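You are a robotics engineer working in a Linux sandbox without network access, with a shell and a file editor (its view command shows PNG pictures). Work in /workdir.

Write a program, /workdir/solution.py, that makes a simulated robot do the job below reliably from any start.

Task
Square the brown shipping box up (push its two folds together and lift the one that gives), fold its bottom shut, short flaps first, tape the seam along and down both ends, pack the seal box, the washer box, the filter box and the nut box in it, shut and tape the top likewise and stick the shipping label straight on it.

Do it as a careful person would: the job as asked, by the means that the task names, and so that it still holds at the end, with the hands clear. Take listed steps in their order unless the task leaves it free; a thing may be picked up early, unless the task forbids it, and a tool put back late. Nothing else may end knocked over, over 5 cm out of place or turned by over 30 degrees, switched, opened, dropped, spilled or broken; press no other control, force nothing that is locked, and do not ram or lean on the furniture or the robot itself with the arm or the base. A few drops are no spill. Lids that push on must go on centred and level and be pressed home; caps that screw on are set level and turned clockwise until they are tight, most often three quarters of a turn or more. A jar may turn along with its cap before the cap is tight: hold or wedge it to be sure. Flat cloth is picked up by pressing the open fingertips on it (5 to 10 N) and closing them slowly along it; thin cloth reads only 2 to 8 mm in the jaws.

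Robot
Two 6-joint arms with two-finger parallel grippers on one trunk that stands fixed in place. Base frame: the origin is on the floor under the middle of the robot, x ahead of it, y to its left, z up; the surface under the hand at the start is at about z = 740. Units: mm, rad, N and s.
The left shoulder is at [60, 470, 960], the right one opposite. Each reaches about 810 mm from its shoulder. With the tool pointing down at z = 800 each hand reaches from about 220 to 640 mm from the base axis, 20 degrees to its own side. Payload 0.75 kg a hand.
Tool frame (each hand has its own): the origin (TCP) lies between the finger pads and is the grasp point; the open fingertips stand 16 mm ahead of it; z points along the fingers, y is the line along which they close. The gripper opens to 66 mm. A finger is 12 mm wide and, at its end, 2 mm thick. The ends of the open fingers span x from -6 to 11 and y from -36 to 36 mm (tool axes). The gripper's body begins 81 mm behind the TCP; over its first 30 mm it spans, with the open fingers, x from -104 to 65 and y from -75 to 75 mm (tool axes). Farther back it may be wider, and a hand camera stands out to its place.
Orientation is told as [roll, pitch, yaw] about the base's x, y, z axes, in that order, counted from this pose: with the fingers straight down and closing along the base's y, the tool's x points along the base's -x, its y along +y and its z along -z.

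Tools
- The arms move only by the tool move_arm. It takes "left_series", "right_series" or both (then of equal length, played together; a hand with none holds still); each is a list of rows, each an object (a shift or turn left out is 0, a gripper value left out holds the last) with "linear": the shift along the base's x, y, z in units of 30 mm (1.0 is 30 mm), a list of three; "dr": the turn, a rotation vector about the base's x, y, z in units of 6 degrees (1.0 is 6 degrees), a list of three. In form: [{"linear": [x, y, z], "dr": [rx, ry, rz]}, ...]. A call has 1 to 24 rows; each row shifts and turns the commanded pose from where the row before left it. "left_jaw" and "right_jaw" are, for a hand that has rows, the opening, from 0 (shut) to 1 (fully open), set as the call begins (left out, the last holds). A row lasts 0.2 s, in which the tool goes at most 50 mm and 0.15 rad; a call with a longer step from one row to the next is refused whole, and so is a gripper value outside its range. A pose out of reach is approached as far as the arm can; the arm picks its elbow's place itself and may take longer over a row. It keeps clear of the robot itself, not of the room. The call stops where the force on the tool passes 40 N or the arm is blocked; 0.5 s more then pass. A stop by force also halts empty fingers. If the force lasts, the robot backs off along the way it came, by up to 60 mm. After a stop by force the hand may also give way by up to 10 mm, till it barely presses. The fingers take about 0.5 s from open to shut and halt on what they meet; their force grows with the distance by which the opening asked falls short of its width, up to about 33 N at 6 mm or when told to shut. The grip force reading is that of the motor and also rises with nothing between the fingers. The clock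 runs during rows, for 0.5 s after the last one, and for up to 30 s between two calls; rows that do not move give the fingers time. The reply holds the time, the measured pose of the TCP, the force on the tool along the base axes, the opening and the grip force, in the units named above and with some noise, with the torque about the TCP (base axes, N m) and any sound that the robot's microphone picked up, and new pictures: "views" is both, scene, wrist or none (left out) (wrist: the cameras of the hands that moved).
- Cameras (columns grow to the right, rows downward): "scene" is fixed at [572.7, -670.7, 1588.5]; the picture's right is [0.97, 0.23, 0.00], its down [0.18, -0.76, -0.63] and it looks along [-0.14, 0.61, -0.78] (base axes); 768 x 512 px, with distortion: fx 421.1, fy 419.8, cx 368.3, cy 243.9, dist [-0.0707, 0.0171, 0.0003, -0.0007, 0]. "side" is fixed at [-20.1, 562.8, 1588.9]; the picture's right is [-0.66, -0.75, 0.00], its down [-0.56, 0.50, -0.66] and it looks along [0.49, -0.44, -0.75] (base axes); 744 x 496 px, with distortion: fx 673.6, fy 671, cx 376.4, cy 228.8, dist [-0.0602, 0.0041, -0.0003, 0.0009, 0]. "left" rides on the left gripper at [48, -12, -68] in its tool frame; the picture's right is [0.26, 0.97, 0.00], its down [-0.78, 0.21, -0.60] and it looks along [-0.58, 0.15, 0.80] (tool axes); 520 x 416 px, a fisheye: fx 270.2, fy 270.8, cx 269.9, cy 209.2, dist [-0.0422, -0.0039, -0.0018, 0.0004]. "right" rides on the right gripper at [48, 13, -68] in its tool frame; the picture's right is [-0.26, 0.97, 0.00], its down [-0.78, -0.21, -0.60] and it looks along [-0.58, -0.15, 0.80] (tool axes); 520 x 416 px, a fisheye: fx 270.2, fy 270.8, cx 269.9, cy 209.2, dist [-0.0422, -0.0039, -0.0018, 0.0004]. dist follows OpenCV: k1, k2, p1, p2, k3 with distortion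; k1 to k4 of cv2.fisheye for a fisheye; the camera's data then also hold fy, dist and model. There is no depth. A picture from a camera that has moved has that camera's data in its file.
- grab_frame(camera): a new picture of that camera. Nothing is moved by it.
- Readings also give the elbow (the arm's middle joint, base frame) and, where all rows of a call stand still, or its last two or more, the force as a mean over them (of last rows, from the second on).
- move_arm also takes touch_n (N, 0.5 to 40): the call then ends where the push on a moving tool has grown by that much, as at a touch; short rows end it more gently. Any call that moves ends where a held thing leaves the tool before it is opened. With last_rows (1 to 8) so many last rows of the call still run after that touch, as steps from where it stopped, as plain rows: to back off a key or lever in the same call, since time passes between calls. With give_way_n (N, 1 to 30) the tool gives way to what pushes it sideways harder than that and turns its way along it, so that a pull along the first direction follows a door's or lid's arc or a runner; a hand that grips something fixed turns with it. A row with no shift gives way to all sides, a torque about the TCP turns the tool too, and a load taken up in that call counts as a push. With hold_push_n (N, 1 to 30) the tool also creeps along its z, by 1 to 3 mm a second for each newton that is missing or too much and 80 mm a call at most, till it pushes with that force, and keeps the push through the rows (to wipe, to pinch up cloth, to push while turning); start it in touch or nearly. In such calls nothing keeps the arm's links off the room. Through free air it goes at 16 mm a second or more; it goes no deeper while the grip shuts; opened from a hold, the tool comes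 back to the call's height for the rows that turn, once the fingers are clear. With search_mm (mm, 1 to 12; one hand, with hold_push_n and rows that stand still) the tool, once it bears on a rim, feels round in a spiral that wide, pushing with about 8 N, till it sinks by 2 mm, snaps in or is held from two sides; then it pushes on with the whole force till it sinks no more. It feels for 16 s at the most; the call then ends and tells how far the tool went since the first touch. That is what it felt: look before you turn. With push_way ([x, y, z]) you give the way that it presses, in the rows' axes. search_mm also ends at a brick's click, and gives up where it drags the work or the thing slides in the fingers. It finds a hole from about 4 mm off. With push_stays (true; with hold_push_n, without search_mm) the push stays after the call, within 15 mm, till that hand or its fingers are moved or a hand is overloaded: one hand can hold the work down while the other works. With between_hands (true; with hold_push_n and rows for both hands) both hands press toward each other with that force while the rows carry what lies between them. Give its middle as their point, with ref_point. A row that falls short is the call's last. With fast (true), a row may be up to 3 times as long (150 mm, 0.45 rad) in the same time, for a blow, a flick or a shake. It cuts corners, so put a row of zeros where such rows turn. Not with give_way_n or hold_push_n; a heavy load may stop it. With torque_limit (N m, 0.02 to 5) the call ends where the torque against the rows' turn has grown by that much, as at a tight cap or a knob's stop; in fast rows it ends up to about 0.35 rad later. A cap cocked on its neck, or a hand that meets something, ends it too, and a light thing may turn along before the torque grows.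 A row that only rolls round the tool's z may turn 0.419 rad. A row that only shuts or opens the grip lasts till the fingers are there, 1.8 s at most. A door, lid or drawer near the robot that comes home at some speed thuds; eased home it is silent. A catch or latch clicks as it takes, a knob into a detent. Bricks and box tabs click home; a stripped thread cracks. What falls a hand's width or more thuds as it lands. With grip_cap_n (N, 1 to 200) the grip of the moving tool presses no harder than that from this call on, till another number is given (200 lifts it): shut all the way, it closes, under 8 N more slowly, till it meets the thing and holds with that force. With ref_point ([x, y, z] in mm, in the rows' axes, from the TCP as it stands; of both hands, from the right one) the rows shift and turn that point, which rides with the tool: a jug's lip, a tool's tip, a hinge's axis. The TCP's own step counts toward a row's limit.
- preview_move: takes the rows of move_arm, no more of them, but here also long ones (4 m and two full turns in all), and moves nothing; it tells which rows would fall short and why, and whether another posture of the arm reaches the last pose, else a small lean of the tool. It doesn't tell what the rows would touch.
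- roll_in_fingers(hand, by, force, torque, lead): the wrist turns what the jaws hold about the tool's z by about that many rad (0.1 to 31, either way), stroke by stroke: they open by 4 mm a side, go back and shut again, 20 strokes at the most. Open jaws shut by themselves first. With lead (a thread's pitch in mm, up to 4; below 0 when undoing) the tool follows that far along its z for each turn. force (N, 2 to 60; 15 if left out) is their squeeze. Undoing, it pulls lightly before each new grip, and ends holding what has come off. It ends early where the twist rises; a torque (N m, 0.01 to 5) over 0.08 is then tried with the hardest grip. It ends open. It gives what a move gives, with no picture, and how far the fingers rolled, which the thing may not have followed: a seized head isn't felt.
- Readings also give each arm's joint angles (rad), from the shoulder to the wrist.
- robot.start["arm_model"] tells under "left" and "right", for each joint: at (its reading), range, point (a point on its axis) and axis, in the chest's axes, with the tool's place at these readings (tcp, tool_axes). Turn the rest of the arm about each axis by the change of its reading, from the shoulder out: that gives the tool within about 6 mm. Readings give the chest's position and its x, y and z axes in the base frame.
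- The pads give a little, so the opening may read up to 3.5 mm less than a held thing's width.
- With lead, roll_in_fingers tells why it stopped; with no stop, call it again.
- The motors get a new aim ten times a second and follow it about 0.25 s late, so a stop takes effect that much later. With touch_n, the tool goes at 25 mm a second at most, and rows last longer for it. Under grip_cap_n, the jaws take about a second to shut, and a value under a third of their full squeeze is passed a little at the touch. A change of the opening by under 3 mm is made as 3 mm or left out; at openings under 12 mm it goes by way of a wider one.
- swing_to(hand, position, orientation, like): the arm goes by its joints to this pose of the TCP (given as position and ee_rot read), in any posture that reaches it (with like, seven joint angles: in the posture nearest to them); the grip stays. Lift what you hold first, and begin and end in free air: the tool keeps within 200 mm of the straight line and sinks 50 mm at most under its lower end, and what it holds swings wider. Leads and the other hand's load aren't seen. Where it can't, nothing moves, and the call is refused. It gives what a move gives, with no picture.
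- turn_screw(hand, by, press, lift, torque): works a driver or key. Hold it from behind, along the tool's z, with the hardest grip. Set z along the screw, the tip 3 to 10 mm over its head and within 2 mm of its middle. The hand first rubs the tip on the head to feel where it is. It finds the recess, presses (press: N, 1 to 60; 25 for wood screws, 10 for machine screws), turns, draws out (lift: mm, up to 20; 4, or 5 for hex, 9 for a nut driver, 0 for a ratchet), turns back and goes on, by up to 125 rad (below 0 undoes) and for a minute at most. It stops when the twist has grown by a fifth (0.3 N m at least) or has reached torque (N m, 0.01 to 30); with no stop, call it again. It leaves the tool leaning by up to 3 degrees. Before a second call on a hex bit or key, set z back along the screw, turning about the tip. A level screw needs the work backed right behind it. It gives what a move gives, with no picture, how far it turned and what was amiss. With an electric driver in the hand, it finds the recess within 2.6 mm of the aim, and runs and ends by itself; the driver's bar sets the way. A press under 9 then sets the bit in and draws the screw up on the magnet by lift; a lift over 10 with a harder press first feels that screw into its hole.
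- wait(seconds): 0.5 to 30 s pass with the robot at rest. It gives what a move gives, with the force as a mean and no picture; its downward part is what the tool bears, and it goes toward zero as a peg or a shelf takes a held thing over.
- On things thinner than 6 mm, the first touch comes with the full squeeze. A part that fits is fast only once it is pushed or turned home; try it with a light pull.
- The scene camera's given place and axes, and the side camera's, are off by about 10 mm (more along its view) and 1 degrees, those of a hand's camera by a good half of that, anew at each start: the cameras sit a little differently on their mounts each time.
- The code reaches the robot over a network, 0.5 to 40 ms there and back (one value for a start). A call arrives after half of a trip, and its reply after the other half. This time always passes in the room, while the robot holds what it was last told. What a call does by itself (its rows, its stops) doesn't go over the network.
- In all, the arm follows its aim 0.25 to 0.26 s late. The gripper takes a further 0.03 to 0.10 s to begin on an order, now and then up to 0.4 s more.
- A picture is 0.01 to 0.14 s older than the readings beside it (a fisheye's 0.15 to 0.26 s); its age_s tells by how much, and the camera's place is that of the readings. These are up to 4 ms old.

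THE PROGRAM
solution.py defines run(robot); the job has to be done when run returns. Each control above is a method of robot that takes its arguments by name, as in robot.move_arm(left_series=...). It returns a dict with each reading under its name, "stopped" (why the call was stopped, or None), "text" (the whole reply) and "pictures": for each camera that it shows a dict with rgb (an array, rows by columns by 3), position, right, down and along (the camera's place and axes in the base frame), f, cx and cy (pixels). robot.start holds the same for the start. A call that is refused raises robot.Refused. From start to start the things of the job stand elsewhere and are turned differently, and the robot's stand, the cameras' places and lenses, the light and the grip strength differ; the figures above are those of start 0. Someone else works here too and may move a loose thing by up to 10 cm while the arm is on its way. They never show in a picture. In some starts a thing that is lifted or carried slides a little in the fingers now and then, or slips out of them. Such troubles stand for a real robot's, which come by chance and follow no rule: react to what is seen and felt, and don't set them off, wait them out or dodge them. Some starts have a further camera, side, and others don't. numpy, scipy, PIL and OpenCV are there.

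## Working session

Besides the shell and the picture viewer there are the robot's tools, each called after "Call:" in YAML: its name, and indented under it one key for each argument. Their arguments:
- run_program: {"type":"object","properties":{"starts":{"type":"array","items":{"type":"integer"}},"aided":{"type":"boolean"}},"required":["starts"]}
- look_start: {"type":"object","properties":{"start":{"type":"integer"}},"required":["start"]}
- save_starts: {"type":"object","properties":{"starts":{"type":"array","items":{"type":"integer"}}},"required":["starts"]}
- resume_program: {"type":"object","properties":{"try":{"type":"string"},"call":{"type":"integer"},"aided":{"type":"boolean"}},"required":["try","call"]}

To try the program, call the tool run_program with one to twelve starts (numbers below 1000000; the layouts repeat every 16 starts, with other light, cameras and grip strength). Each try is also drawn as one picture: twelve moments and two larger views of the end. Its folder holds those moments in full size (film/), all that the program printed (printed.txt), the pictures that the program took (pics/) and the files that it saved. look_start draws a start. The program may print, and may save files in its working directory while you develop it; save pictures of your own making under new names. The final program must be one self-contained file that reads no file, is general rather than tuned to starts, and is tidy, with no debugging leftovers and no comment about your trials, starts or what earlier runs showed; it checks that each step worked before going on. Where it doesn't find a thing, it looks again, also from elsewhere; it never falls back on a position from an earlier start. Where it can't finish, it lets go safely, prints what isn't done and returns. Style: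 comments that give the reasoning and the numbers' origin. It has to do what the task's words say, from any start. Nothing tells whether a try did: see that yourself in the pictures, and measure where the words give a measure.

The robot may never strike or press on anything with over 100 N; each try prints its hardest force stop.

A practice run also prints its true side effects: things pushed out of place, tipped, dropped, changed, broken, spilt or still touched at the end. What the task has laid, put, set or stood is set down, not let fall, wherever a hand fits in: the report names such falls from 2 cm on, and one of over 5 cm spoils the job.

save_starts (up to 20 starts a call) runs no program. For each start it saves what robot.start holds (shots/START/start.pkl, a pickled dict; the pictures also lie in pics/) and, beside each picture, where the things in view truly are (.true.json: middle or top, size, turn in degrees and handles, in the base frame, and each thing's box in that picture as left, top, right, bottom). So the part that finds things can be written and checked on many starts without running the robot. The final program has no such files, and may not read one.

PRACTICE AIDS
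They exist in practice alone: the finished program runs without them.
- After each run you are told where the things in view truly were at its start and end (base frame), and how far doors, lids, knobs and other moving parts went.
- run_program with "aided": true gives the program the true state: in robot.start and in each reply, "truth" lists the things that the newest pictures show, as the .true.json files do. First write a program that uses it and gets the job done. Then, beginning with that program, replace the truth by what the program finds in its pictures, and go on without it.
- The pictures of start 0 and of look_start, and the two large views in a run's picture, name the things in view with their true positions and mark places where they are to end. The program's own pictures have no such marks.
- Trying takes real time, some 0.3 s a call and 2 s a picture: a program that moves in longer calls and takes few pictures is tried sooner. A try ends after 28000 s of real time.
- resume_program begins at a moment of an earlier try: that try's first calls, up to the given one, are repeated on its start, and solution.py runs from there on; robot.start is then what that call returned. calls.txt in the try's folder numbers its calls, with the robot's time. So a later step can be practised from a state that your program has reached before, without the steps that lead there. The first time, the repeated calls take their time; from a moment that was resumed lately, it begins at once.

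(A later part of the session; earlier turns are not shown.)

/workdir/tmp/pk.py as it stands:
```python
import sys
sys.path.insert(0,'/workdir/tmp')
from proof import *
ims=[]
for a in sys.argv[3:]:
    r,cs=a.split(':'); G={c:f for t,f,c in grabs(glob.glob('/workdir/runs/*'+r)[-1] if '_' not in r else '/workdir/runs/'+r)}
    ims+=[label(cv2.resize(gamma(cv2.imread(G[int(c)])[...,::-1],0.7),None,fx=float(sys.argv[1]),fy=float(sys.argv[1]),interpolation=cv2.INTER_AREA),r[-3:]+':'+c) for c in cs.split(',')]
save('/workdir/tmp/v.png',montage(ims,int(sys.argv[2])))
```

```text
Done after 187 s: stand it bottom up.
Done after 297 s: fold the bottom shut.
Done after 419 s: tape the bottom.
Done after 491 s: turn the box over.
Done after 679 s: pack the four small boxes.
Done after 805 s: fold the top shut.
Done after 934 s: tape the top.
Done after 1043 s: stick the label on.

start 408: the program ran to its end; ended at 809 s after 556 calls; force stops 0; side effects: none; picture: runs/108_start408/film.png
truly, at the start (base frame, mm): brown shipping box middle [499.0, 9.0, 742.0], turned -95.0 degrees; seal box middle [633.0, 361.0, 764.0], turned 133.0 degrees; brown shipping box inside top [455.0, 12.0, 818.0], turned -95.0 degrees; washer box middle [557.0, 296.0, 766.0], turned 128.0 degrees; filter box middle [548.0, 460.0, 763.0], turned 130.0 degrees; nut box middle [472.0, 394.0, 765.0], turned 134.0 degrees; shipping label middle [543.0, -457.0, 821.0], turned -87.0 degrees; order board middle [556.0, 374.0, 743.0], turned 41.0 degrees; brown shipping box back bottom flap middle [398.0, -133.0, 751.0], turned to 0.0 degrees (shut 90.0, open 0.0); brown shipping box right bottom flap middle [399.0, -169.0, 744.0], turned to -0.0 degrees (shut 90.0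, open 0.0); brown shipping box front bottom flap middle [411.0, 16.0, 742.0], turned to 0.0 degrees (shut 90.0, open 0.0); brown shipping box left bottom flap middle [417.0, 51.0, 748.0], turned to 0.0 degrees (shut 90.0, open 0.0); brown shipping box back wall middle [487.0, -141.0, 751.0], turned to 178.0 degrees (shut 90.0, open 0.0); brown shipping box right wall middle [484.0, -176.0, 744.0], turned to 2.0 degrees (shut 90.0, open 0.0); brown shipping box left wall middle [502.0, 44.0, 748.0], turned to 2.0 degrees (shut 90.0, open 0.0); brown shipping box back top flap middle [575.0, -148.0, 751.0], turned to 0.0 degrees (shut 90.0, open 0.0)
truly, at the end (base frame, mm): brown shipping box middle [412.0, -96.0, 866.0], turned -25.0 degrees; seal box middle [633.0, 363.0, 764.0], turned 133.0 degrees; brown shipping box inside top [444.0, -26.0, 911.0], turned -25.0 degrees; washer box middle [557.0, 297.0, 766.0], turned 128.0 degrees; filter box middle [548.0, 461.0, 763.0], turned 130.0 degrees; nut box middle [472.0, 396.0, 765.0], turned 134.0 degrees; shipping label middle [543.0, -457.0, 821.0], turned -87.0 degrees; red tape gun middle [497.0, -326.0, 775.0], turned 3.0 degrees; brown shipping box front bottom flap middle [428.0, -61.0, 917.0], turned to 90.3 degrees (shut 90.0, open 0.0); tape gun board middle [504.0, -394.0, 743.0], turned -87.0 degrees; label feeder middle [569.0, -456.0, 783.0], turned -87.0 degrees; order board middle [556.0, 375.0, 743.0], turned 41.0 degrees; brown shipping box right bottom flap middle [515.0, -57.0, 913.0], turned to 90.0 degrees (shut 90.0, open 0.0); brown shipping box left bottom flap middle [380.0, 2.0, 913.0], turned to 90.0 degrees (shut 90.0, open 0.0); brown shipping box left wall middle [346.0, 20.0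, 866.0], turned to 87.4 degrees (shut 90.0, open 0.0)
truly, parts that move: brown shipping box back bottom flap turns from 90 (shut) to 0 (open) degrees: 0 at the start, -4.1 to 90.3 on the way, 90.3 at the end; brown shipping box right bottom flap turns from 90 (shut) to 0 (open) degrees: -0 at the start, -0 to 150 on the way, 90 at the end; brown shipping box front bottom flap turns from 90 (shut) to 0 (open) degrees: 0 at the start, -5 to 90.3 on the way, 90.3 at the end; brown shipping box left bottom flap turns from 90 (shut) to 0 (open) degrees: 0 at the start, -0.3 to 147.8 on the way, 90 at the end; brown shipping box back wall turns from 90 (shut) to 0 (open) degrees: 178 at the start, 45 to 178 on the way, 92.6 at the end; brown shipping box right wall turns from 90 (shut) to 0 (open) degrees: 2 at the start, 2 to 135 on the way, 87.4 at the end; brown shipping box left wall turns from 90 (shut) to 0 (open) degrees: 2 at the start, 2 to 135 on the way, 87.4 at the end; brown shipping box back top flap turns from 90 (shut) to 0 (open) degrees: 0 at the start, -2.7 to 4.2 on the way, 1.3 at the end
Done after 27 s: find the box and the tape gun.
Done after 154 s: square the box up.
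Done after 179 s: stand it bottom up.
Done after 289 s: fold the bottom shut.
Stopped: the tape does not cover the seam and its ends. Not done: tape the bottom; turn the box over; pack the four small boxes; fold the top shut; tape the top; stick the label on.

start 410: the program ran to its end; ended at 1046 s after 758 calls; force stops 0; side effects: none; picture: runs/108_start410/film.png
truly, at the start (base frame, mm): brown shipping box middle [427.0, 35.0, 742.0], turned -90.0 degrees; seal box middle [672.0, 292.0, 764.0], turned 104.0 degrees; brown shipping box inside top [383.0, 35.0, 818.0], turned -90.0 degrees; washer box middle [575.0, 271.0, 766.0], turned 99.0 degrees; filter box middle [644.0, 419.0, 763.0], turned 101.0 degrees; nut box middle [547.0, 398.0, 765.0], turned 105.0 degrees; shipping label middle [485.0, -515.0, 821.0], turned -88.0 degrees; brown shipping box back bottom flap middle [338.0, -115.0, 751.0], turned to 0.0 degrees (shut 90.0, open 0.0); brown shipping box back wall middle [427.0, -115.0, 751.0], turned to 178.0 degrees (shut 90.0, open 0.0); brown shipping box right bottom flap middle [342.0, -150.0, 744.0], turned to -0.0 degrees (shut 90.0, open 0.0); brown shipping box front bottom flap middle [339.0, 35.0, 742.0], turned to 0.0 degrees (shut 90.0, open 0.0); brown shipping box right wall middle [427.0, -150.0, 744.0], turned to 2.0 degrees (shut 90.0, open 0.0); brown shipping box left bottom flap middle [342.0, 70.0, 748.0], turned to 0.0 degrees (shut 90.0, open 0.0); brown shipping box left wall middle [427.0, 70.0, 748.0], turned to 2.0 degrees (shut 90.0, open 0.0); brown shipping box back top flap middle [516.0, -115.0, 751.0], turned to 0.0 degrees (shut 90.0, open 0.0); brown shipping box front top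 flap middle [516.0, 35.0, 742.0], turned to 0.0 degrees (shut 90.0, open 0.0)
truly, at the end (base frame, mm): brown shipping box middle [367.0, -78.0, 792.0], turned 151.0 degrees; seal box middle [402.0, -52.0, 764.0], turned 60.0 degrees; brown shipping box inside top [405.0, -11.0, 748.0], turned 151.0 degrees; washer box middle [423.0, 24.0, 767.0], turned 151.0 degrees; filter box middle [348.0, -16.0, 764.0], turned 60.0 degrees; nut box middle [391.0, -35.0, 799.0], turned 60.0 degrees; shipping label middle [389.0, -33.0, 845.0], turned -117.0 degrees; red tape gun middle [443.0, -381.0, 775.0], turned 1.0 degrees; tape gun board middle [447.0, -451.0, 743.0], turned -88.0 degrees; label feeder middle [511.0, -514.0, 783.0], turned -88.0 degrees; wiping cloth middle [474.0, 640.0, 766.0], its own corners [[575.0, 605.0, 742.0], [476.0, 635.0, 741.0], [346.0, 710.0, 741.0], [471.0, 601.0, 781.0]], 17% lying open; brown shipping box front top flap middle [386.0, -45.0, 843.0], turned to 90.3 degrees (shut 90.0, open 0.0)
truly, parts that move: brown shipping box back bottom flap turns from 90 (shut) to 0 (open) degrees: 0 at the start, -3 to 90.3 on the way, 90 at the end; brown shipping box back wall turns from 90 (shut) to 0 (open) degrees: 178 at the start, 45 to 178 on the way, 91.5 at the end; brown shipping box right bottom flap turns from 90 (shut) to 0 (open) degrees: -0 at the start, -0 to 149.9 on the way, 89.7 at the end; brown shipping box front bottom flap turns from 90 (shut) to 0 (open) degrees: 0 at the start, -2 to 90.3 on the way, 90 at the end; brown shipping box right wall turns from 90 (shut) to 0 (open) degrees: 2 at the start, 2 to 135 on the way, 88.5 at the end; brown shipping box left bottom flap turns from 90 (shut) to 0 (open) degrees: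 0 at the start, 0 to 149.6 on the way, 89.7 at the end; brown shipping box left wall turns from 90 (shut) to 0 (open) degrees: 2 at the start, 2 to 135 on the way, 88.5 at the end; brown shipping box back top flap turns from 90 (shut) to 0 (open) degrees: 0 at the start, -91.2 to 90.3 on the way, 90.2 at the end
Done after 28 s: find the box and the tape gun.
Done after 152 s: square the box up.
Done after 178 s: stand it bottom up.
Done after 287 s: fold the bottom shut.
Done after 415 s: tape the bottom.
Done after 485 s: turn the box over.
Done after 677 s: pack the four small boxes.
Done after 801 s: fold the top shut.
Done after 931 s: tape the top.
Done after 1041 s: stick the label on.

start 411: the program ran to its end; ended at 1114 s after 807 calls; force stops 0; side effects: none; picture: runs/108_start411/film.png
truly, at the start (base frame, mm): brown shipping box middle [429.0, 104.0, 742.0], turned -94.0 degrees; seal box middle [567.0, 466.0, 764.0], turned 180.0 degrees; brown shipping box inside top [384.0, 107.0, 818.0], turned -94.0 degrees; washer box middle [563.0, 366.0, 766.0], turned 175.0 degrees; filter box middle [437.0, 471.0, 763.0], turned 177.0 degrees; nut box middle [433.0, 372.0, 765.0], turned -179.0 degrees; shipping label middle [499.0, -413.0, 821.0], turned -86.0 degrees; brown shipping box back bottom flap middle [330.0, -39.0, 751.0], turned to 0.0 degrees (shut 90.0, open 0.0); brown shipping box back wall middle [418.0, -46.0, 751.0], turned to 178.0 degrees (shut 90.0, open 0.0); brown shipping box front bottom flap middle [340.0, 110.0, 742.0], turned to 0.0 degrees (shut 90.0, open 0.0); brown shipping box left bottom flap middle [347.0, 145.0, 748.0], turned to 0.0 degrees (shut 90.0, open 0.0); brown shipping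 box back top flap middle [507.0, -52.0, 751.0], turned to 0.0 degrees (shut 90.0, open 0.0); brown shipping box left wall middle [432.0, 139.0, 748.0], turned to 2.0 degrees (shut 90.0, open 0.0); brown shipping box front top flap middle [518.0, 97.0, 742.0], turned to 0.0 degrees (shut 90.0, open 0.0); brown shipping box left top flap middle [516.0, 133.0, 748.0], turned to 0.0 degrees (shut 90.0, open 0.0); red tape gun middle [450.0, -281.0, 775.0], turned 4.0 degrees
truly, at the end (base frame, mm): brown shipping box middle [372.0, -69.0, 792.0], turned 151.0 degrees; seal box middle [413.0, -38.0, 764.0], turned 61.0 degrees; brown shipping box inside top [409.0, -1.0, 748.0], turned 151.0 degrees; washer box middle [426.0, 35.0, 767.0], turned 153.0 degrees; filter box middle [357.0, -12.0, 765.0], turned 60.0 degrees; nut box middle [400.0, -29.0, 800.0], turned 63.0 degrees; shipping label middle [395.0, -23.0, 845.0], turned -116.0 degrees; label feeder middle [525.0, -411.0, 783.0], turned -86.0 degrees; red tape gun middle [451.0, -284.0, 775.0], turned 3.0 degrees; tape gun board middle [460.0, -350.0, 743.0], turned -86.0 degrees; order board middle [505.0, 419.0, 743.0], turned 88.0 degrees
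truly, parts that move: brown shipping box back bottom flap turns from 90 (shut) to 0 (open) degrees: 0 at the start, -3.3 to 90.3 on the way, 90 at the end; brown shipping box back wall turns from 90 (shut) to 0 (open) degrees: 178 at the start, 45 to 178 on the way, 91.5 at the end; brown shipping box front bottom flap turns from 90 (shut) to 0 (open) degrees: 0 at the start, -4.6 to 90.3 on the way, 90 at the end; brown shipping box left bottom flap turns from 90 (shut) to 0 (open) degrees: 0 at the start, -0.3 to 149.4 on the way, 89.7 at the end; brown shipping box back top flap turns from 90 (shut) to 0 (open) degrees: 0 at the start, -88.5 to 90.3 on the way, 90.2 at the end; brown shipping box left wall turns from 90 (shut) to 0 (open) degrees: 2 at the start, 2 to 135 on the way, 88.5 at the end; brown shipping box front top flap turns from 90 (shut) to 0 (open) degrees: 0 at the start, -90.3 to 90.4 on the way, 90.3 at the end; brown shipping box left top flap turns from 90 (shut) to 0 (open) degrees: 0 at the start, 0 to 152.8 on the way, 91.6 at the end
Done after 28 s: find the box and the tape gun.
Done after 157 s: square the box up.
Done after 186 s: stand it bottom up.
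Done after 298 s: fold the bottom shut.
Done after 426 s: tape the bottom.
Done after 499 s: turn the box over.
Snag: stopped in row 5 (left hand): the held thing left the tool; the commanded pose is now the measured one.
Snag: stopped in row 4 (left hand): the held thing left the tool; the commanded pose is now the measured one.
Done after 752 s: pack the four small boxes.
Done after 875 s: fold the top shut.
Done after 1000 s: tape the top.
Done after 1109 s: stick the label on.

start 400: the program ran to its end; ended at 1027 s after 730 calls; force stops 0; side effects: none; picture: runs/108_start400/film.png
truly, at the start (base frame, mm): brown shipping box middle [438.0, 69.0, 742.0], turned -101.0 degrees; seal box middle [442.0, 400.0, 764.0], turned -44.0 degrees; brown shipping box inside top [394.0, 78.0, 818.0], turned -101.0 degrees; washer box middle [513.0, 470.0, 766.0], turned -49.0 degrees; filter box middle [533.0, 307.0, 763.0], turned -47.0 degrees; nut box middle [604.0, 377.0, 765.0], turned -43.0 degrees; shipping label middle [439.0, -465.0, 821.0], turned -94.0 degrees; order board middle [519.0, 392.0, 743.0], turned -136.0 degrees; brown shipping box back bottom flap middle [321.0, -60.0, 751.0], turned to 0.0 degrees (shut 90.0, open 0.0); brown shipping box right bottom flap middle [318.0, -95.0, 744.0], turned to -0.0 degrees (shut 90.0, open 0.0); brown shipping box back wall middle [408.0, -78.0, 751.0], turned to 178.0 degrees (shut 90.0, open 0.0); brown shipping box right wall middle [401.0, -112.0, 744.0], turned to 2.0 degrees (shut 90.0, open 0.0); brown shipping box front bottom flap middle [351.0, 87.0, 742.0], turned to 0.0 degrees (shut 90.0, open 0.0); brown shipping box left bottom flap middle [362.0, 120.0, 748.0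], turned to 0.0 degrees (shut 90.0, open 0.0); brown shipping box left wall middle [445.0, 104.0, 748.0], turned to 2.0 degrees (shut 90.0, open 0.0); brown shipping box back top flap middle [495.0, -95.0, 751.0], turned to 0.0 degrees (shut 90.0, open 0.0)
truly, at the end (base frame, mm): brown shipping box middle [363.0, -31.0, 792.0], turned 151.0 degrees; seal box middle [408.0, -4.0, 764.0], turned -118.0 degrees; brown shipping box inside top [401.0, 36.0, 748.0], turned 151.0 degrees; washer box middle [422.0, 72.0, 765.0], turned -28.0 degrees; filter box middle [353.0, 24.0, 764.0], turned -119.0 degrees; nut box middle [392.0, 11.0, 800.0], turned -118.0 degrees; shipping label middle [383.0, 12.0, 845.0], turned -117.0 degrees; red tape gun middle [416.0, -331.0, 775.0], turned -5.0 degrees; label feeder middle [465.0, -467.0, 783.0], turned -94.0 degrees; tape gun board middle [409.0, -397.0, 743.0], turned -94.0 degrees; order board middle [519.0, 392.0, 743.0], turned -136.0 degrees; brown shipping box right top flap middle [335.0, 74.0, 839.0], turned to 90.0 degrees (shut 90.0, open 0.0); brown shipping box back top flap middle [417.0, 71.0, 843.0], turned to 90.2 degrees (shut 90.0, open 0.0); brown shipping box right wall middle [302.0, 92.0, 792.0], turned to 88.7 degrees (shut 90.0, open 0.0)
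truly, parts that move: brown shipping box back bottom flap turns from 90 (shut) to 0 (open) degrees: 0 at the start, -5 to 90.3 on the way, 90 at the end; brown shipping box right bottom flap turns from 90 (shut) to 0 (open) degrees: -0 at the start, -0 to 149.9 on the way, 89.7 at the end; brown shipping box back wall turns from 90 (shut) to 0 (open) degrees: 178 at the start, 45 to 178 on the way, 91.3 at the end; brown shipping box right wall turns from 90 (shut) to 0 (open) degrees: 2 at the start, 2 to 135 on the way, 88.7 at the end; brown shipping box front bottom flap turns from 90 (shut) to 0 (open) degrees: 0 at the start, -4.5 to 90.3 on the way, 90 at the end; brown shipping box left bottom flap turns from 90 (shut) to 0 (open) degrees: 0 at the start, 0 to 148.6 on the way, 89.7 at the end; brown shipping box left wall turns from 90 (shut) to 0 (open) degrees: 2 at the start, 2 to 135 on the way, 88.7 at the end; brown shipping box back top flap turns from 90 (shut) to 0 (open) degrees: 0 at the start, -91.4 to 90.4 on the way, 90.2 at the end
Done after 28 s: find the box and the tape gun.
Done after 152 s: square the box up.
Done after 180 s: stand it bottom up.
Done after 287 s: fold the bottom shut.
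Done after 412 s: tape the bottom.
Done after 481 s: turn the box over.
Done after 662 s: pack the four small boxes.
Done after 786 s: fold the top shut.
Done after 913 s: tape the top.
Done after 1022 s: stick the label on.

start 402: the program ran to its end; ended at 1069 s after 763 calls; force stops 1, the hardest at 40 N; side effects: none; picture: runs/108_start402/film.png
truly, at the start (base frame, mm): brown shipping box middle [431.0, -61.0, 742.0], turned -94.0 degrees; seal box middle [535.0, 318.0, 764.0], turned -86.0 degrees; brown shipping box inside top [387.0, -59.0, 818.0], turned -94.0 degrees; washer box middle [635.0, 322.0, 766.0], turned -91.0 degrees; filter box middle [539.0, 188.0, 763.0], turned -89.0 degrees; nut box middle [639.0, 192.0, 765.0], turned -85.0 degrees; shipping label middle [487.0, -555.0, 821.0], turned -87.0 degrees; wiping cloth middle [474.0, 590.0, 766.0], its own corners [[575.0, 555.0, 742.0], [476.0, 585.0, 741.0], [346.0, 660.0, 741.0], [471.0, 551.0, 781.0]], 17% lying open; brown shipping box front bottom flap middle [343.0, -56.0, 742.0], turned to 0.0 degrees (shut 90.0, open 0.0); brown shipping box back bottom flap middle [333.0, -205.0, 751.0], turned to 0.0 degrees (shut 90.0, open 0.0); brown shipping box left bottom flap middle [349.0, -21.0, 748.0], turned to 0.0 degrees (shut 90.0, open 0.0); brown shipping box back wall middle [421.0, -211.0, 751.0], turned to 178.0 degrees (shut 90.0, open 0.0); brown shipping box left wall middle [433.0, -26.0, 748.0], turned to 2.0 degrees (shut 90.0, open 0.0); brown shipping box left top flap middle [518.0, -32.0, 748.0], turned to 0.0 degrees (shut 90.0, open 0.0); brown shipping box front top flap middle [520.0, -67.0, 742.0], turned to 0.0 degrees (shut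 90.0, open 0.0); brown shipping box back top flap middle [510.0, -217.0, 751.0], turned to 0.0 degrees (shut 90.0, open 0.0)
truly, at the end (base frame, mm): brown shipping box middle [365.0, -79.0, 792.0], turned 156.0 degrees; seal box middle [403.0, -44.0, 764.0], turned -114.0 degrees; brown shipping box inside top [396.0, -9.0, 748.0], turned 156.0 degrees; washer box middle [414.0, 31.0, 767.0], turned -24.0 degrees; filter box middle [343.0, -21.0, 764.0], turned -114.0 degrees; nut box middle [379.0, -32.0, 800.0], turned -113.0 degrees; shipping label middle [381.0, -40.0, 845.0], turned -117.0 degrees; red tape gun middle [440.0, -425.0, 775.0], turned 5.0 degrees; tape gun board middle [449.0, -492.0, 743.0], turned -87.0 degrees; label feeder middle [513.0, -553.0, 783.0], turned -87.0 degrees; wiping cloth middle [474.0, 590.0, 766.0], its own corners [[575.0, 555.0, 742.0], [476.0, 585.0, 741.0], [346.0, 660.0, 741.0], [471.0, 551.0, 781.0]], 17% lying open; brown shipping box front top flap middle [380.0, -44.0, 843.0], turned to 90.3 degrees (shut 90.0, open 0.0)
truly, parts that move: brown shipping box front bottom flap turns from 90 (shut) to 0 (open) degrees: 0 at the start, -2.1 to 90.3 on the way, 90 at the end; brown shipping box back bottom flap turns from 90 (shut) to 0 (open) degrees: 0 at the start, -2.4 to 90.3 on the way, 90 at the end; brown shipping box left bottom flap turns from 90 (shut) to 0 (open) degrees: 0 at the start, 0 to 148.4 on the way, 89.7 at the end; brown shipping box back wall turns from 90 (shut) to 0 (open) degrees: 178 at the start, 45 to 178 on the way, 91.5 at the end; brown shipping box left wall turns from 90 (shut) to 0 (open) degrees: 2 at the start, 2 to 135 on the way, 88.5 at the end; brown shipping box left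 top flap turns from 90 (shut) to 0 (open) degrees: 0 at the start, 0 to 152.9 on the way, 91.7 at the end; brown shipping box front top flap turns from 90 (shut) to 0 (open) degrees: 0 at the start, -90.5 to 90.4 on the way, 90.3 at the end; brown shipping box back top flap turns from 90 (shut) to 0 (open) degrees: 0 at the start, -91.6 to 90.4 on the way, 90.2 at the end
Done after 29 s: find the box and the tape gun.
Done after 158 s: square the box up.
Done after 187 s: stand it bottom up.
Done after 280 s: fold the bottom shut.
Done after 408 s: tape the bottom.
Done after 478 s: turn the box over.
Snag: stopped in row 3 (left hand): the force on the tool passed its limit at 40 N (the readings are from after the stop); the commanded pose is now the measured one.
Done after 694 s: pack the four small boxes.
Done after 817 s: fold the top shut.
Done after 954 s: tape the top.
Done after 1064 s: stick the label on.

start 405: the program ran to its end; ended at 1038 s after 750 calls; force stops 0; side effects: none; picture: runs/108_start405/film.png
truly, at the start (base frame, mm): brown shipping box middle [500.0, 33.0, 742.0], turned -88.0 degrees; seal box middle [603.0, 293.0, 764.0], turned 103.0 degrees; brown shipping box inside top [455.0, 32.0, 818.0], turned -88.0 degrees; washer box middle [504.0, 275.0, 766.0], turned 98.0 degrees; filter box middle [578.0, 421.0, 763.0], turned 100.0 degrees; nut box middle [480.0, 403.0, 765.0], turned 104.0 degrees; shipping label middle [486.0, -518.0, 821.0], turned -92.0 degrees; brown shipping box left bottom flap middle [414.0, 66.0, 748.0], turned to 0.0 degrees (shut 90.0, open 0.0); brown shipping box front bottom flap middle [411.0, 30.0, 742.0], turned to 0.0 degrees (shut 90.0, open 0.0); brown shipping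 box left wall middle [499.0, 69.0, 748.0], turned to 2.0 degrees (shut 90.0, open 0.0); brown shipping box back bottom flap middle [416.0, -119.0, 751.0], turned to 0.0 degrees (shut 90.0, open 0.0); brown shipping box right bottom flap middle [421.0, -154.0, 744.0], turned to -0.0 degrees (shut 90.0, open 0.0); order board middle [542.0, 343.0, 743.0], turned 11.0 degrees; brown shipping box left top flap middle [583.0, 72.0, 748.0], turned to 0.0 degrees (shut 90.0, open 0.0); brown shipping box back wall middle [505.0, -116.0, 751.0], turned to 178.0 degrees (shut 90.0, open 0.0); brown shipping box right wall middle [506.0, -152.0, 744.0], turned to 2.0 degrees (shut 90.0, open 0.0)
truly, at the end (base frame, mm): brown shipping box middle [369.0, -94.0, 792.0], turned 152.0 degrees; seal box middle [408.0, -63.0, 764.0], turned 63.0 degrees; brown shipping box inside top [405.0, -26.0, 748.0], turned 152.0 degrees; washer box middle [423.0, 12.0, 767.0], turned 153.0 degrees; filter box middle [354.0, -35.0, 765.0], turned 62.0 degrees; nut box middle [397.0, -52.0, 800.0], turned 64.0 degrees; shipping label middle [391.0, -50.0, 845.0], turned -115.0 degrees; red tape gun middle [451.0, -384.0, 775.0], turned -2.0 degrees; tape gun board middle [454.0, -452.0, 743.0], turned -92.0 degrees; label feeder middle [512.0, -519.0, 783.0], turned -92.0 degrees; order board middle [542.0, 343.0, 743.0], turned 11.0 degrees; brown shipping box front top flap middle [387.0, -61.0, 843.0], turned to 90.3 degrees (shut 90.0, open 0.0); wiping cloth middle [474.0, 640.0, 766.0], its own corners [[575.0, 605.0, 742.0], [476.0, 635.0, 741.0], [346.0, 710.0, 741.0], [471.0, 601.0, 781.0]], 17% lying open
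truly, parts that move: brown shipping box left bottom flap turns from 90 (shut) to 0 (open) degrees: 0 at the start, -0.2 to 147.9 on the way, 89.7 at the end; brown shipping box front bottom flap turns from 90 (shut) to 0 (open) degrees: 0 at the start, -1.7 to 90.3 on the way, 90 at the end; brown shipping box left wall turns from 90 (shut) to 0 (open) degrees: 2 at the start, 2 to 96.2 on the way, 88.6 at the end; brown shipping box back bottom flap turns from 90 (shut) to 0 (open) degrees: 0 at the start, -2.7 to 90.3 on the way, 90 at the end; brown shipping box right bottom flap turns from 90 (shut) to 0 (open) degrees: -0 at the start, -0 to 151.2 on the way, 89.7 at the end; brown shipping box left top flap turns from 90 (shut) to 0 (open) degrees: 0 at the start, 0 to 152.7 on the way, 91.5 at the end; brown shipping box back wall turns from 90 (shut) to 0 (open) degrees: 178 at the start, 45 to 178 on the way, 91.4 at the end; brown shipping box right wall turns from 90 (shut) to 0 (open) degrees: 2 at the start, 2 to 135 on the way, 88.6 at the end
Done after 28 s: find the box and the tape gun.
Done after 158 s: square the box up.
Done after 187 s: stand it bottom up.
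Done after 281 s: fold the bottom shut.
Done after 410 s: tape the bottom.
Done after 482 s: turn the box over.
Done after 672 s: pack the four small boxes.
Done after 798 s: fold the top shut.
Done after 929 s: tape the top.
Done after 1032 s: stick the label on.

start 412: the program ran to its end; ended at 1027 s after 746 calls; force stops 0; side effects: none; picture: runs/108_start412/film.png
truly, at the start (base frame, mm): brown shipping box middle [402.0, 85.0, 742.0], turned -107.0 degrees; seal box middle [556.0, 424.0, 764.0], turned -174.0 degrees; brown shipping box inside top [359.0, 98.0, 818.0], turned -107.0 degrees; washer box middle [564.0, 325.0, 766.0], turned -179.0 degrees; filter box middle [427.0, 415.0, 763.0], turned -177.0 degrees; nut box middle [434.0, 315.0, 765.0], turned -173.0 degrees; shipping label middle [450.0, -400.0, 821.0], turned -90.0 degrees; brown shipping box back wall middle [359.0, -58.0, 751.0], turned to 178.0 degrees (shut 90.0, open 0.0); brown shipping box back bottom flap middle [274.0, -32.0, 751.0], turned to 0.0 degrees (shut 90.0, open 0.0); brown shipping box back top flap middle [444.0, -84.0, 751.0], turned to 0.0 degrees (shut 90.0, open 0.0); red tape gun middle [411.0, -265.0, 775.0], turned 0.0 degrees; brown shipping box front bottom flap middle [317.0, 111.0, 742.0], turned to 0.0 degrees (shut 90.0, open 0.0); brown shipping box left wall middle [412.0, 119.0, 748.0], turned to 2.0 degrees (shut 90.0, open 0.0); brown shipping box front top flap middle [487.0, 60.0, 742.0], turned to 0.0 degrees (shut 90.0, open 0.0); order board middle [500.0, 370.0, 743.0], turned 94.0 degrees; brown shipping box left bottom flap middle [331.0, 144.0, 748.0], turned to 0.0 degrees (shut 90.0, open 0.0)
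truly, at the end (base frame, mm): brown shipping box middle [367.0, -66.0, 792.0], turned 151.0 degrees; seal box middle [407.0, -38.0, 764.0], turned 65.0 degrees; brown shipping box inside top [404.0, 1.0, 748.0], turned 151.0 degrees; washer box middle [420.0, 39.0, 767.0], turned 153.0 degrees; filter box middle [356.0, -4.0, 765.0], turned 62.0 degrees; nut box middle [396.0, -22.0, 800.0], turned 63.0 degrees; shipping label middle [386.0, -27.0, 845.0], turned -116.0 degrees; label feeder middle [476.0, -400.0, 783.0], turned -90.0 degrees; red tape gun middle [417.0, -265.0, 775.0], turned 0.0 degrees; tape gun board middle [415.0, -335.0, 743.0], turned -90.0 degrees; order board middle [500.0, 370.0, 743.0], turned 94.0 degrees
truly, parts that move: brown shipping box back wall turns from 90 (shut) to 0 (open) degrees: 178 at the start, 45 to 178 on the way, 91.4 at the end; brown shipping box back bottom flap turns from 90 (shut) to 0 (open) degrees: 0 at the start, -2.8 to 90.3 on the way, 90 at the end; brown shipping box back top flap turns from 90 (shut) to 0 (open) degrees: 0 at the start, -90.6 to 90.3 on the way, 90.2 at the end; brown shipping box front bottom flap turns from 90 (shut) to 0 (open) degrees: 0 at the start, -2.6 to 90.3 on the way, 90 at the end; brown shipping box left wall turns from 90 (shut) to 0 (open) degrees: 2 at the start, 2 to 98.6 on the way, 88.6 at the end; brown shipping box front top flap turns from 90 (shut) to 0 (open) degrees: 0 at the start, -90 to 90.4 on the way, 90.3 at the end; brown shipping box left bottom flap turns from 90 (shut) to 0 (open) degrees: 0 at the start, -1.1 to 148.7 on the way, 89.7 at the end; brown shipping box left top flap turns from 90 (shut) to 0 (open) degrees: 0 at the start, 0 to 152.5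 on the way, 91.3 at the end
Done after 28 s: find the box and the tape gun.
Done after 156 s: square the box up.
Done after 184 s: stand it bottom up.
Done after 279 s: fold the bottom shut.
Done after 400 s: tape the bottom.
Done after 469 s: turn the box over.
Done after 660 s: pack the four small boxes.
Done after 786 s: fold the top shut.
Done after 911 s: tape the top.
Done after 1022 s: stick the label on.

start 414: the program ran to its end; ended at 1034 s after 740 calls; force stops 0; side effects: none; picture: runs/108_start414/film.png
truly, at the start (base frame, mm): brown shipping box middle [410.0, 100.0, 742.0], turned -90.0 degrees; seal box middle [413.0, 472.0, 764.0], turned -116.0 degrees; brown shipping box inside top [365.0, 100.0, 818.0], turned -90.0 degrees; washer box middle [501.0, 424.0, 766.0], turned -121.0 degrees; filter box middle [351.0, 357.0, 763.0], turned -119.0 degrees; nut box middle [439.0, 310.0, 765.0], turned -115.0 degrees; shipping label middle [450.0, -400.0, 821.0], turned -90.0 degrees; brown shipping box back bottom flap middle [321.0, -50.0, 751.0], turned to 0.0 degrees (shut 90.0, open 0.0); brown shipping box back wall middle [410.0, -50.0, 751.0], turned to 178.0 degrees (shut 90.0, open 0.0); brown shipping box front bottom flap middle [321.0, 100.0, 742.0], turned to 0.0 degrees (shut 90.0, open 0.0); brown shipping box left bottom flap middle [325.0, 135.0, 748.0], turned to 0.0 degrees (shut 90.0, open 0.0); brown shipping box left wall middle [410.0, 135.0, 748.0], turned to 2.0 degrees (shut 90.0, open 0.0); order board middle [428.0, 395.0, 743.0], turned 152.0 degrees; brown shipping box back top flap middle [499.0, -50.0, 751.0], turned to 0.0 degrees (shut 90.0, open 0.0); brown shipping box front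 top flap middle [499.0, 100.0, 742.0], turned to 0.0 degrees (shut 90.0, open 0.0); brown shipping box left top flap middle [495.0, 135.0, 748.0], turned to 0.0 degrees (shut 90.0, open 0.0)
truly, at the end (base frame, mm): brown shipping box middle [369.0, -83.0, 792.0], turned 150.0 degrees; seal box middle [411.0, -58.0, 764.0], turned 61.0 degrees; brown shipping box inside top [407.0, -17.0, 748.0], turned 150.0 degrees; washer box middle [425.0, 18.0, 767.0], turned 151.0 degrees; filter box middle [360.0, -25.0, 764.0], turned 61.0 degrees; nut box middle [398.0, -44.0, 799.0], turned 62.0 degrees; shipping label middle [393.0, -36.0, 845.0], turned -118.0 degrees; label feeder middle [476.0, -400.0, 783.0], turned -90.0 degrees; red tape gun middle [413.0, -270.0, 775.0], turned 1.0 degrees; tape gun board middle [415.0, -335.0, 743.0], turned -90.0 degrees; order board middle [434.0, 425.0, 743.0], turned 157.0 degrees; brown shipping box front top flap middle [388.0, -50.0, 843.0], turned to 90.3 degrees (shut 90.0, open 0.0)
truly, parts that move: brown shipping box back bottom flap turns from 90 (shut) to 0 (open) degrees: 0 at the start, -2.9 to 90.3 on the way, 90 at the end; brown shipping box back wall turns from 90 (shut) to 0 (open) degrees: 178 at the start, 45 to 178 on the way, 91.8 at the end; brown shipping box front bottom flap turns from 90 (shut) to 0 (open) degrees: 0 at the start, -3.6 to 90.3 on the way, 90 at the end; brown shipping box left bottom flap turns from 90 (shut) to 0 (open) degrees: 0 at the start, -1.8 to 148.7 on the way, 89.7 at the end; brown shipping box left wall turns from 90 (shut) to 0 (open) degrees: 2 at the start, 2 to 99.1 on the way, 88.2 at the end; brown shipping box back top flap turns from 90 (shut) to 0 (open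) degrees: 0 at the start, -87.5 to 90.3 on the way, 90.2 at the end; brown shipping box front top flap turns from 90 (shut) to 0 (open) degrees: 0 at the start, -90.3 to 90.4 on the way, 90.3 at the end; brown shipping box left top flap turns from 90 (shut) to 0 (open) degrees: 0 at the start, 0 to 152.4 on the way, 91.3 at the end
Done after 28 s: find the box and the tape gun.
Done after 156 s: square the box up.
Done after 185 s: stand it bottom up.
Done after 278 s: fold the bottom shut.
Done after 402 s: tape the bottom.
Done after 473 s: turn the box over.
Done after 672 s: pack the four small boxes.
Done after 794 s: fold the top shut.
Done after 919 s: tape the top.
Done after 1029 s: stick the label on.

start 415: the program ran to its end; ended at 1037 s after 741 calls; force stops 0; side effects: none; picture: runs/108_start415/film.png
truly, at the start (base frame, mm): brown shipping box middle [489.0, -34.0, 742.0], turned -106.0 degrees; seal box middle [621.0, 311.0, 764.0], turned -173.0 degrees; brown shipping box inside top [446.0, -22.0, 818.0], turned -106.0 degrees; washer box middle [629.0, 211.0, 766.0], turned -178.0 degrees; filter box middle [491.0, 300.0, 763.0], turned -176.0 degrees; nut box middle [499.0, 200.0, 765.0], turned -172.0 degrees; shipping label middle [486.0, -560.0, 821.0], turned -93.0 degrees; brown shipping box back bottom flap middle [363.0, -154.0, 751.0], turned to 0.0 degrees (shut 90.0, open 0.0); brown shipping box left bottom flap middle [417.0, 23.0, 748.0], turned to 0.0 degrees (shut 90.0, open 0.0); brown shipping box right bottom flap middle [357.0, -189.0, 744.0], turned to -0.0 degrees (shut 90.0, open 0.0); brown shipping box front bottom flap middle [404.0, -10.0, 742.0], turned to 0.0 degrees (shut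 90.0, open 0.0); brown shipping box back wall middle [448.0, -178.0, 751.0], turned to 178.0 degrees (shut 90.0, open 0.0); brown shipping box left wall middle [499.0, 0.0, 748.0], turned to 2.0 degrees (shut 90.0, open 0.0); brown shipping box right wall middle [439.0, -212.0, 744.0], turned to 2.0 degrees (shut 90.0, open 0.0); order board middle [565.0, 256.0, 743.0], turned 95.0 degrees; brown shipping box back top flap middle [534.0, -203.0, 751.0], turned to 0.0 degrees (shut 90.0, open 0.0)
truly, at the end (base frame, mm): brown shipping box middle [373.0, -78.0, 792.0], turned 154.0 degrees; seal box middle [414.0, -49.0, 764.0], turned 65.0 degrees; brown shipping box inside top [407.0, -9.0, 748.0], turned 154.0 degrees; washer box middle [426.0, 27.0, 765.0], turned 156.0 degrees; filter box middle [358.0, -22.0, 765.0], turned 63.0 degrees; nut box middle [399.0, -37.0, 799.0], turned 65.0 degrees; shipping label middle [393.0, -34.0, 845.0], turned -114.0 degrees; red tape gun middle [454.0, -425.0, 775.0], turned -1.0 degrees; tape gun board middle [454.0, -493.0, 743.0], turned -93.0 degrees; label feeder middle [512.0, -561.0, 783.0], turned -93.0 degrees; wiping cloth middle [474.0, 590.0, 766.0], its own corners [[575.0, 555.0, 742.0], [476.0, 585.0, 741.0], [346.0, 660.0, 741.0], [471.0, 551.0, 781.0]], 17% lying open; brown shipping box front top flap middle [390.0, -44.0, 843.0], turned to 90.3 degrees (shut 90.0, open 0.0)
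truly, parts that move: brown shipping box back bottom flap turns from 90 (shut) to 0 (open) degrees: 0 at the start, -3.1 to 90.3 on the way, 90 at the end; brown shipping box left bottom flap turns from 90 (shut) to 0 (open) degrees: 0 at the start, -0.1 to 149.3 on the way, 89.7 at the end; brown shipping box right bottom flap turns from 90 (shut) to 0 (open) degrees: -0 at the start, -0 to 149.8 on the way, 89.7 at the end; brown shipping box front bottom flap turns from 90 (shut) to 0 (open) degrees: 0 at the start, -2.2 to 90.3 on the way, 90 at the end; brown shipping box back wall turns from 90 (shut) to 0 (open) degrees: 178 at the start, 45 to 178 on the way, 91.4 at the end; brown shipping box left wall turns from 90 (shut) to 0 (open) degrees: 2 at the start, 2 to 95.5 on the way, 88.6 at the end; brown shipping box right wall turns from 90 (shut) to 0 (open) degrees: 2 at the start, 2 to 135 on the way, 88.6 at the end; brown shipping box back top flap turns from 90 (shut) to 0 (open) degrees: 0 at the start, -89.1 to 90.3 on the way, 90.2 at the end
Done after 28 s: find the box and the tape gun.
Done after 157 s: square the box up.
Done after 185 s: stand it bottom up.
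Done after 277 s: fold the bottom shut.
Done after 405 s: tape the bottom.
Done after 474 s: turn the box over.
Done after 676 s: pack the four small boxes.
Done after 796 s: fold the top shut.
Done after 923 s: tape the top.
Done after 1032 s: stick the label on.
```

```bash
cd /workdir && cmp solution.py tmp/sol_v2.py && grep "grab_frame" runs/108_start408/calls.txt | awk '$2>280{printf "%s@%s ",$1,$2}'; echo; ./py tmp/proof.py 108 0 6; ./py tmp/proof.py 108 6 12; ls tmp/v*.png
```

```text
204@288.7 205@288.7 213@298.3 216@301.3 221@310.1 231@326.0 232@326.0 272@392.1 281@407.5 285@412.6 286@412.6 289@415.3 290@415.4 300@428.2 303@431.2 308@439.7 317@454.4 318@454.4 356@518.0 364@532.9 368@538.0 369@538.0 372@540.6 373@540.6 383@553.6 386@556.6 391@565.0 400@578.8 401@578.8 443@647.5 451@662.2 455@667.3 456@667.4 459@670.0 460@670.1 470@682.9 473@686.1 480@696.5 493@712.9 494@712.9 536@781.7 544@796.4 548@801.5 549@801.6 552@804.3 553@804.4 
tmp/v.png
tmp/v0.png
tmp/v1.png
tmp/v2.png
tmp/v6.png
```

View /workdir/runs/108_start408/film.png

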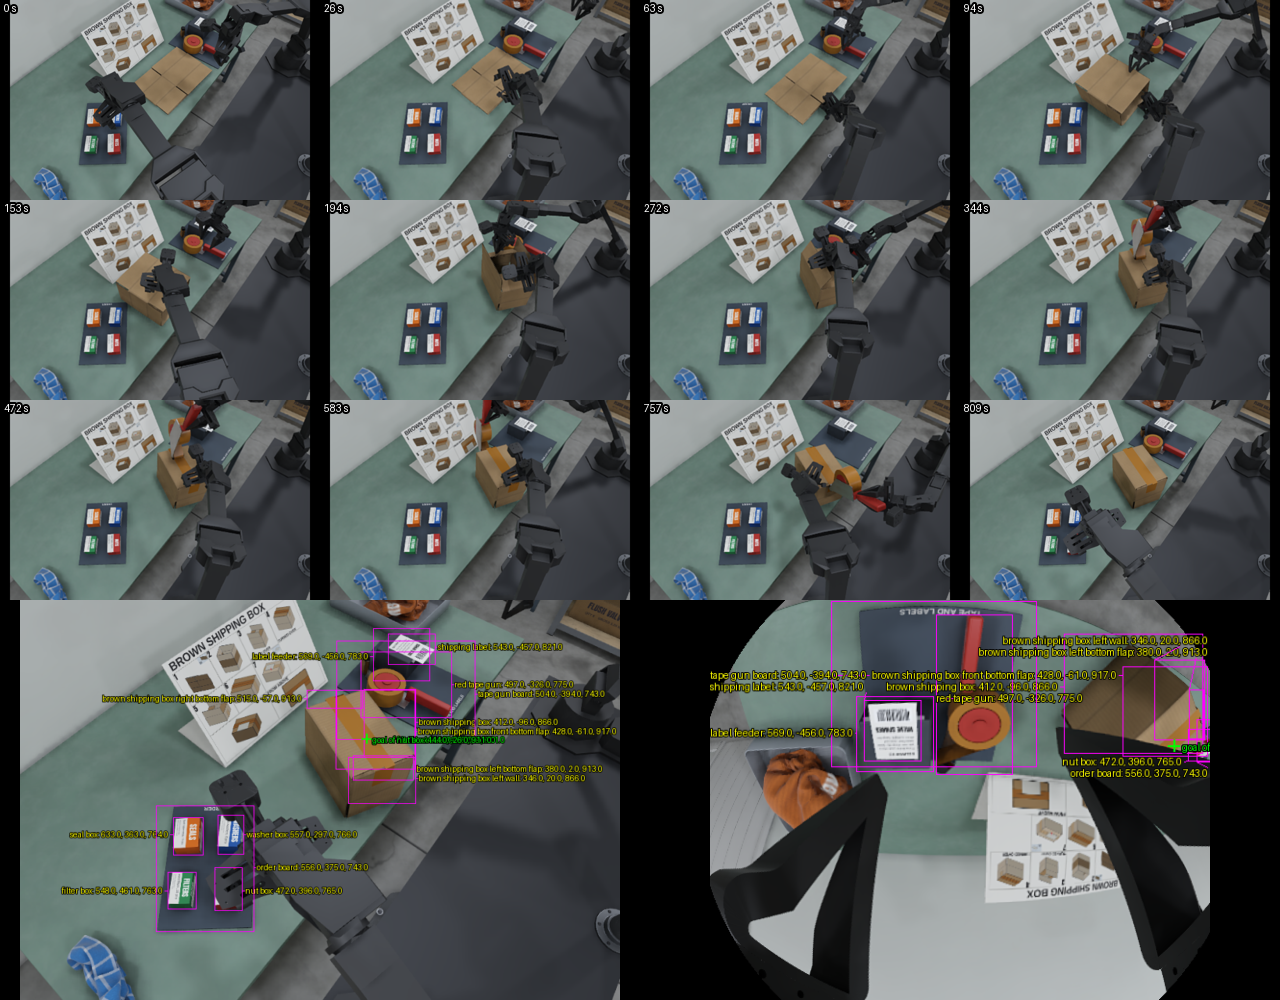

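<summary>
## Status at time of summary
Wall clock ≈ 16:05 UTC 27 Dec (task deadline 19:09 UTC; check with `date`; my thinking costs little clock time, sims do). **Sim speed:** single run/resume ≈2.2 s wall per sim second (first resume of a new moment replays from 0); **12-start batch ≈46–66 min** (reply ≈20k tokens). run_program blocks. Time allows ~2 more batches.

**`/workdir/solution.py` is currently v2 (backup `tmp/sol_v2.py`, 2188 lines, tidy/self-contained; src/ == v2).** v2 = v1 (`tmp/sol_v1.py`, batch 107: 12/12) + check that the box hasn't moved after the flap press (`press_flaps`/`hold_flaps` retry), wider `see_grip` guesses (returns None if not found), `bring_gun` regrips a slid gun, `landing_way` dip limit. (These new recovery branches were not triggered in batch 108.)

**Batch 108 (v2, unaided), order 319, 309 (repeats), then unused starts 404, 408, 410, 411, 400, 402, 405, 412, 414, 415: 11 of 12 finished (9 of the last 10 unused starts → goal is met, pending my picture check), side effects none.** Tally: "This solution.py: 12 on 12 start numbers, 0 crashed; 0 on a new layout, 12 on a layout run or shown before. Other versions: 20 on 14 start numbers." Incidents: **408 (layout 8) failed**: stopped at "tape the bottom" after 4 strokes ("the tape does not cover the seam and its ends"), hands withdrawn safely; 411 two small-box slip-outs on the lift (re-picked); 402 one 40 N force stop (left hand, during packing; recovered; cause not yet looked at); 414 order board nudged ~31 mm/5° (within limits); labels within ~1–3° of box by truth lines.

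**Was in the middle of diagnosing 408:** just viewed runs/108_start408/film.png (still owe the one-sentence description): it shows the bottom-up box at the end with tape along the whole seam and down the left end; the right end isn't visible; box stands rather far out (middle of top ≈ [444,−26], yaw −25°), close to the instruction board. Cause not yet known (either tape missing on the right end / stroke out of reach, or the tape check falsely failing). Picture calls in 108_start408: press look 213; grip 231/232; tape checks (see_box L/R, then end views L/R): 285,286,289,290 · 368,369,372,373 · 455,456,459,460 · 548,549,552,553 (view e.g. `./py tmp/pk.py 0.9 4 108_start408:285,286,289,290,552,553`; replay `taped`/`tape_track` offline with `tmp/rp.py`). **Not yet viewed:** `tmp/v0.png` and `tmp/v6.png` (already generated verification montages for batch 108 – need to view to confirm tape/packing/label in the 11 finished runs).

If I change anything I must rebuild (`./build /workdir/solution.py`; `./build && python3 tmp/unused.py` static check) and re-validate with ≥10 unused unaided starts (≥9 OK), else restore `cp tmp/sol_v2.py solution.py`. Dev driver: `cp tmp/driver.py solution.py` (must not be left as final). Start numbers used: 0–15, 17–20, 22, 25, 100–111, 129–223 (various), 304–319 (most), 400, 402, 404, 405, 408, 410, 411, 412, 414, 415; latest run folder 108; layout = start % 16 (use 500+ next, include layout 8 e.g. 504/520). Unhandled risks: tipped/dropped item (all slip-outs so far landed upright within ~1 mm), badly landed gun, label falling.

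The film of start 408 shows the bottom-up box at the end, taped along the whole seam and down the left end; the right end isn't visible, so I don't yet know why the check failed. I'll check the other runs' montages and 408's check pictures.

```bash
cd /workdir && cmp solution.py tmp/sol_v2.py && echo same && ./py tmp/pk.py 0.9 4 108_start408:285,286,289,290,548,549,552,553 && cat runs/108_start408/printed.txt | tail -20
```

```text
same
Done after 27 s: find the box and the tape gun.
Done after 154 s: square the box up.
Done after 179 s: stand it bottom up.
Done after 289 s: fold the bottom shut.
Stopped: the tape does not cover the seam and its ends. Not done: tape the bottom; turn the box over; pack the four small boxes; fold the top shut; tape the top; stick the label on.
```

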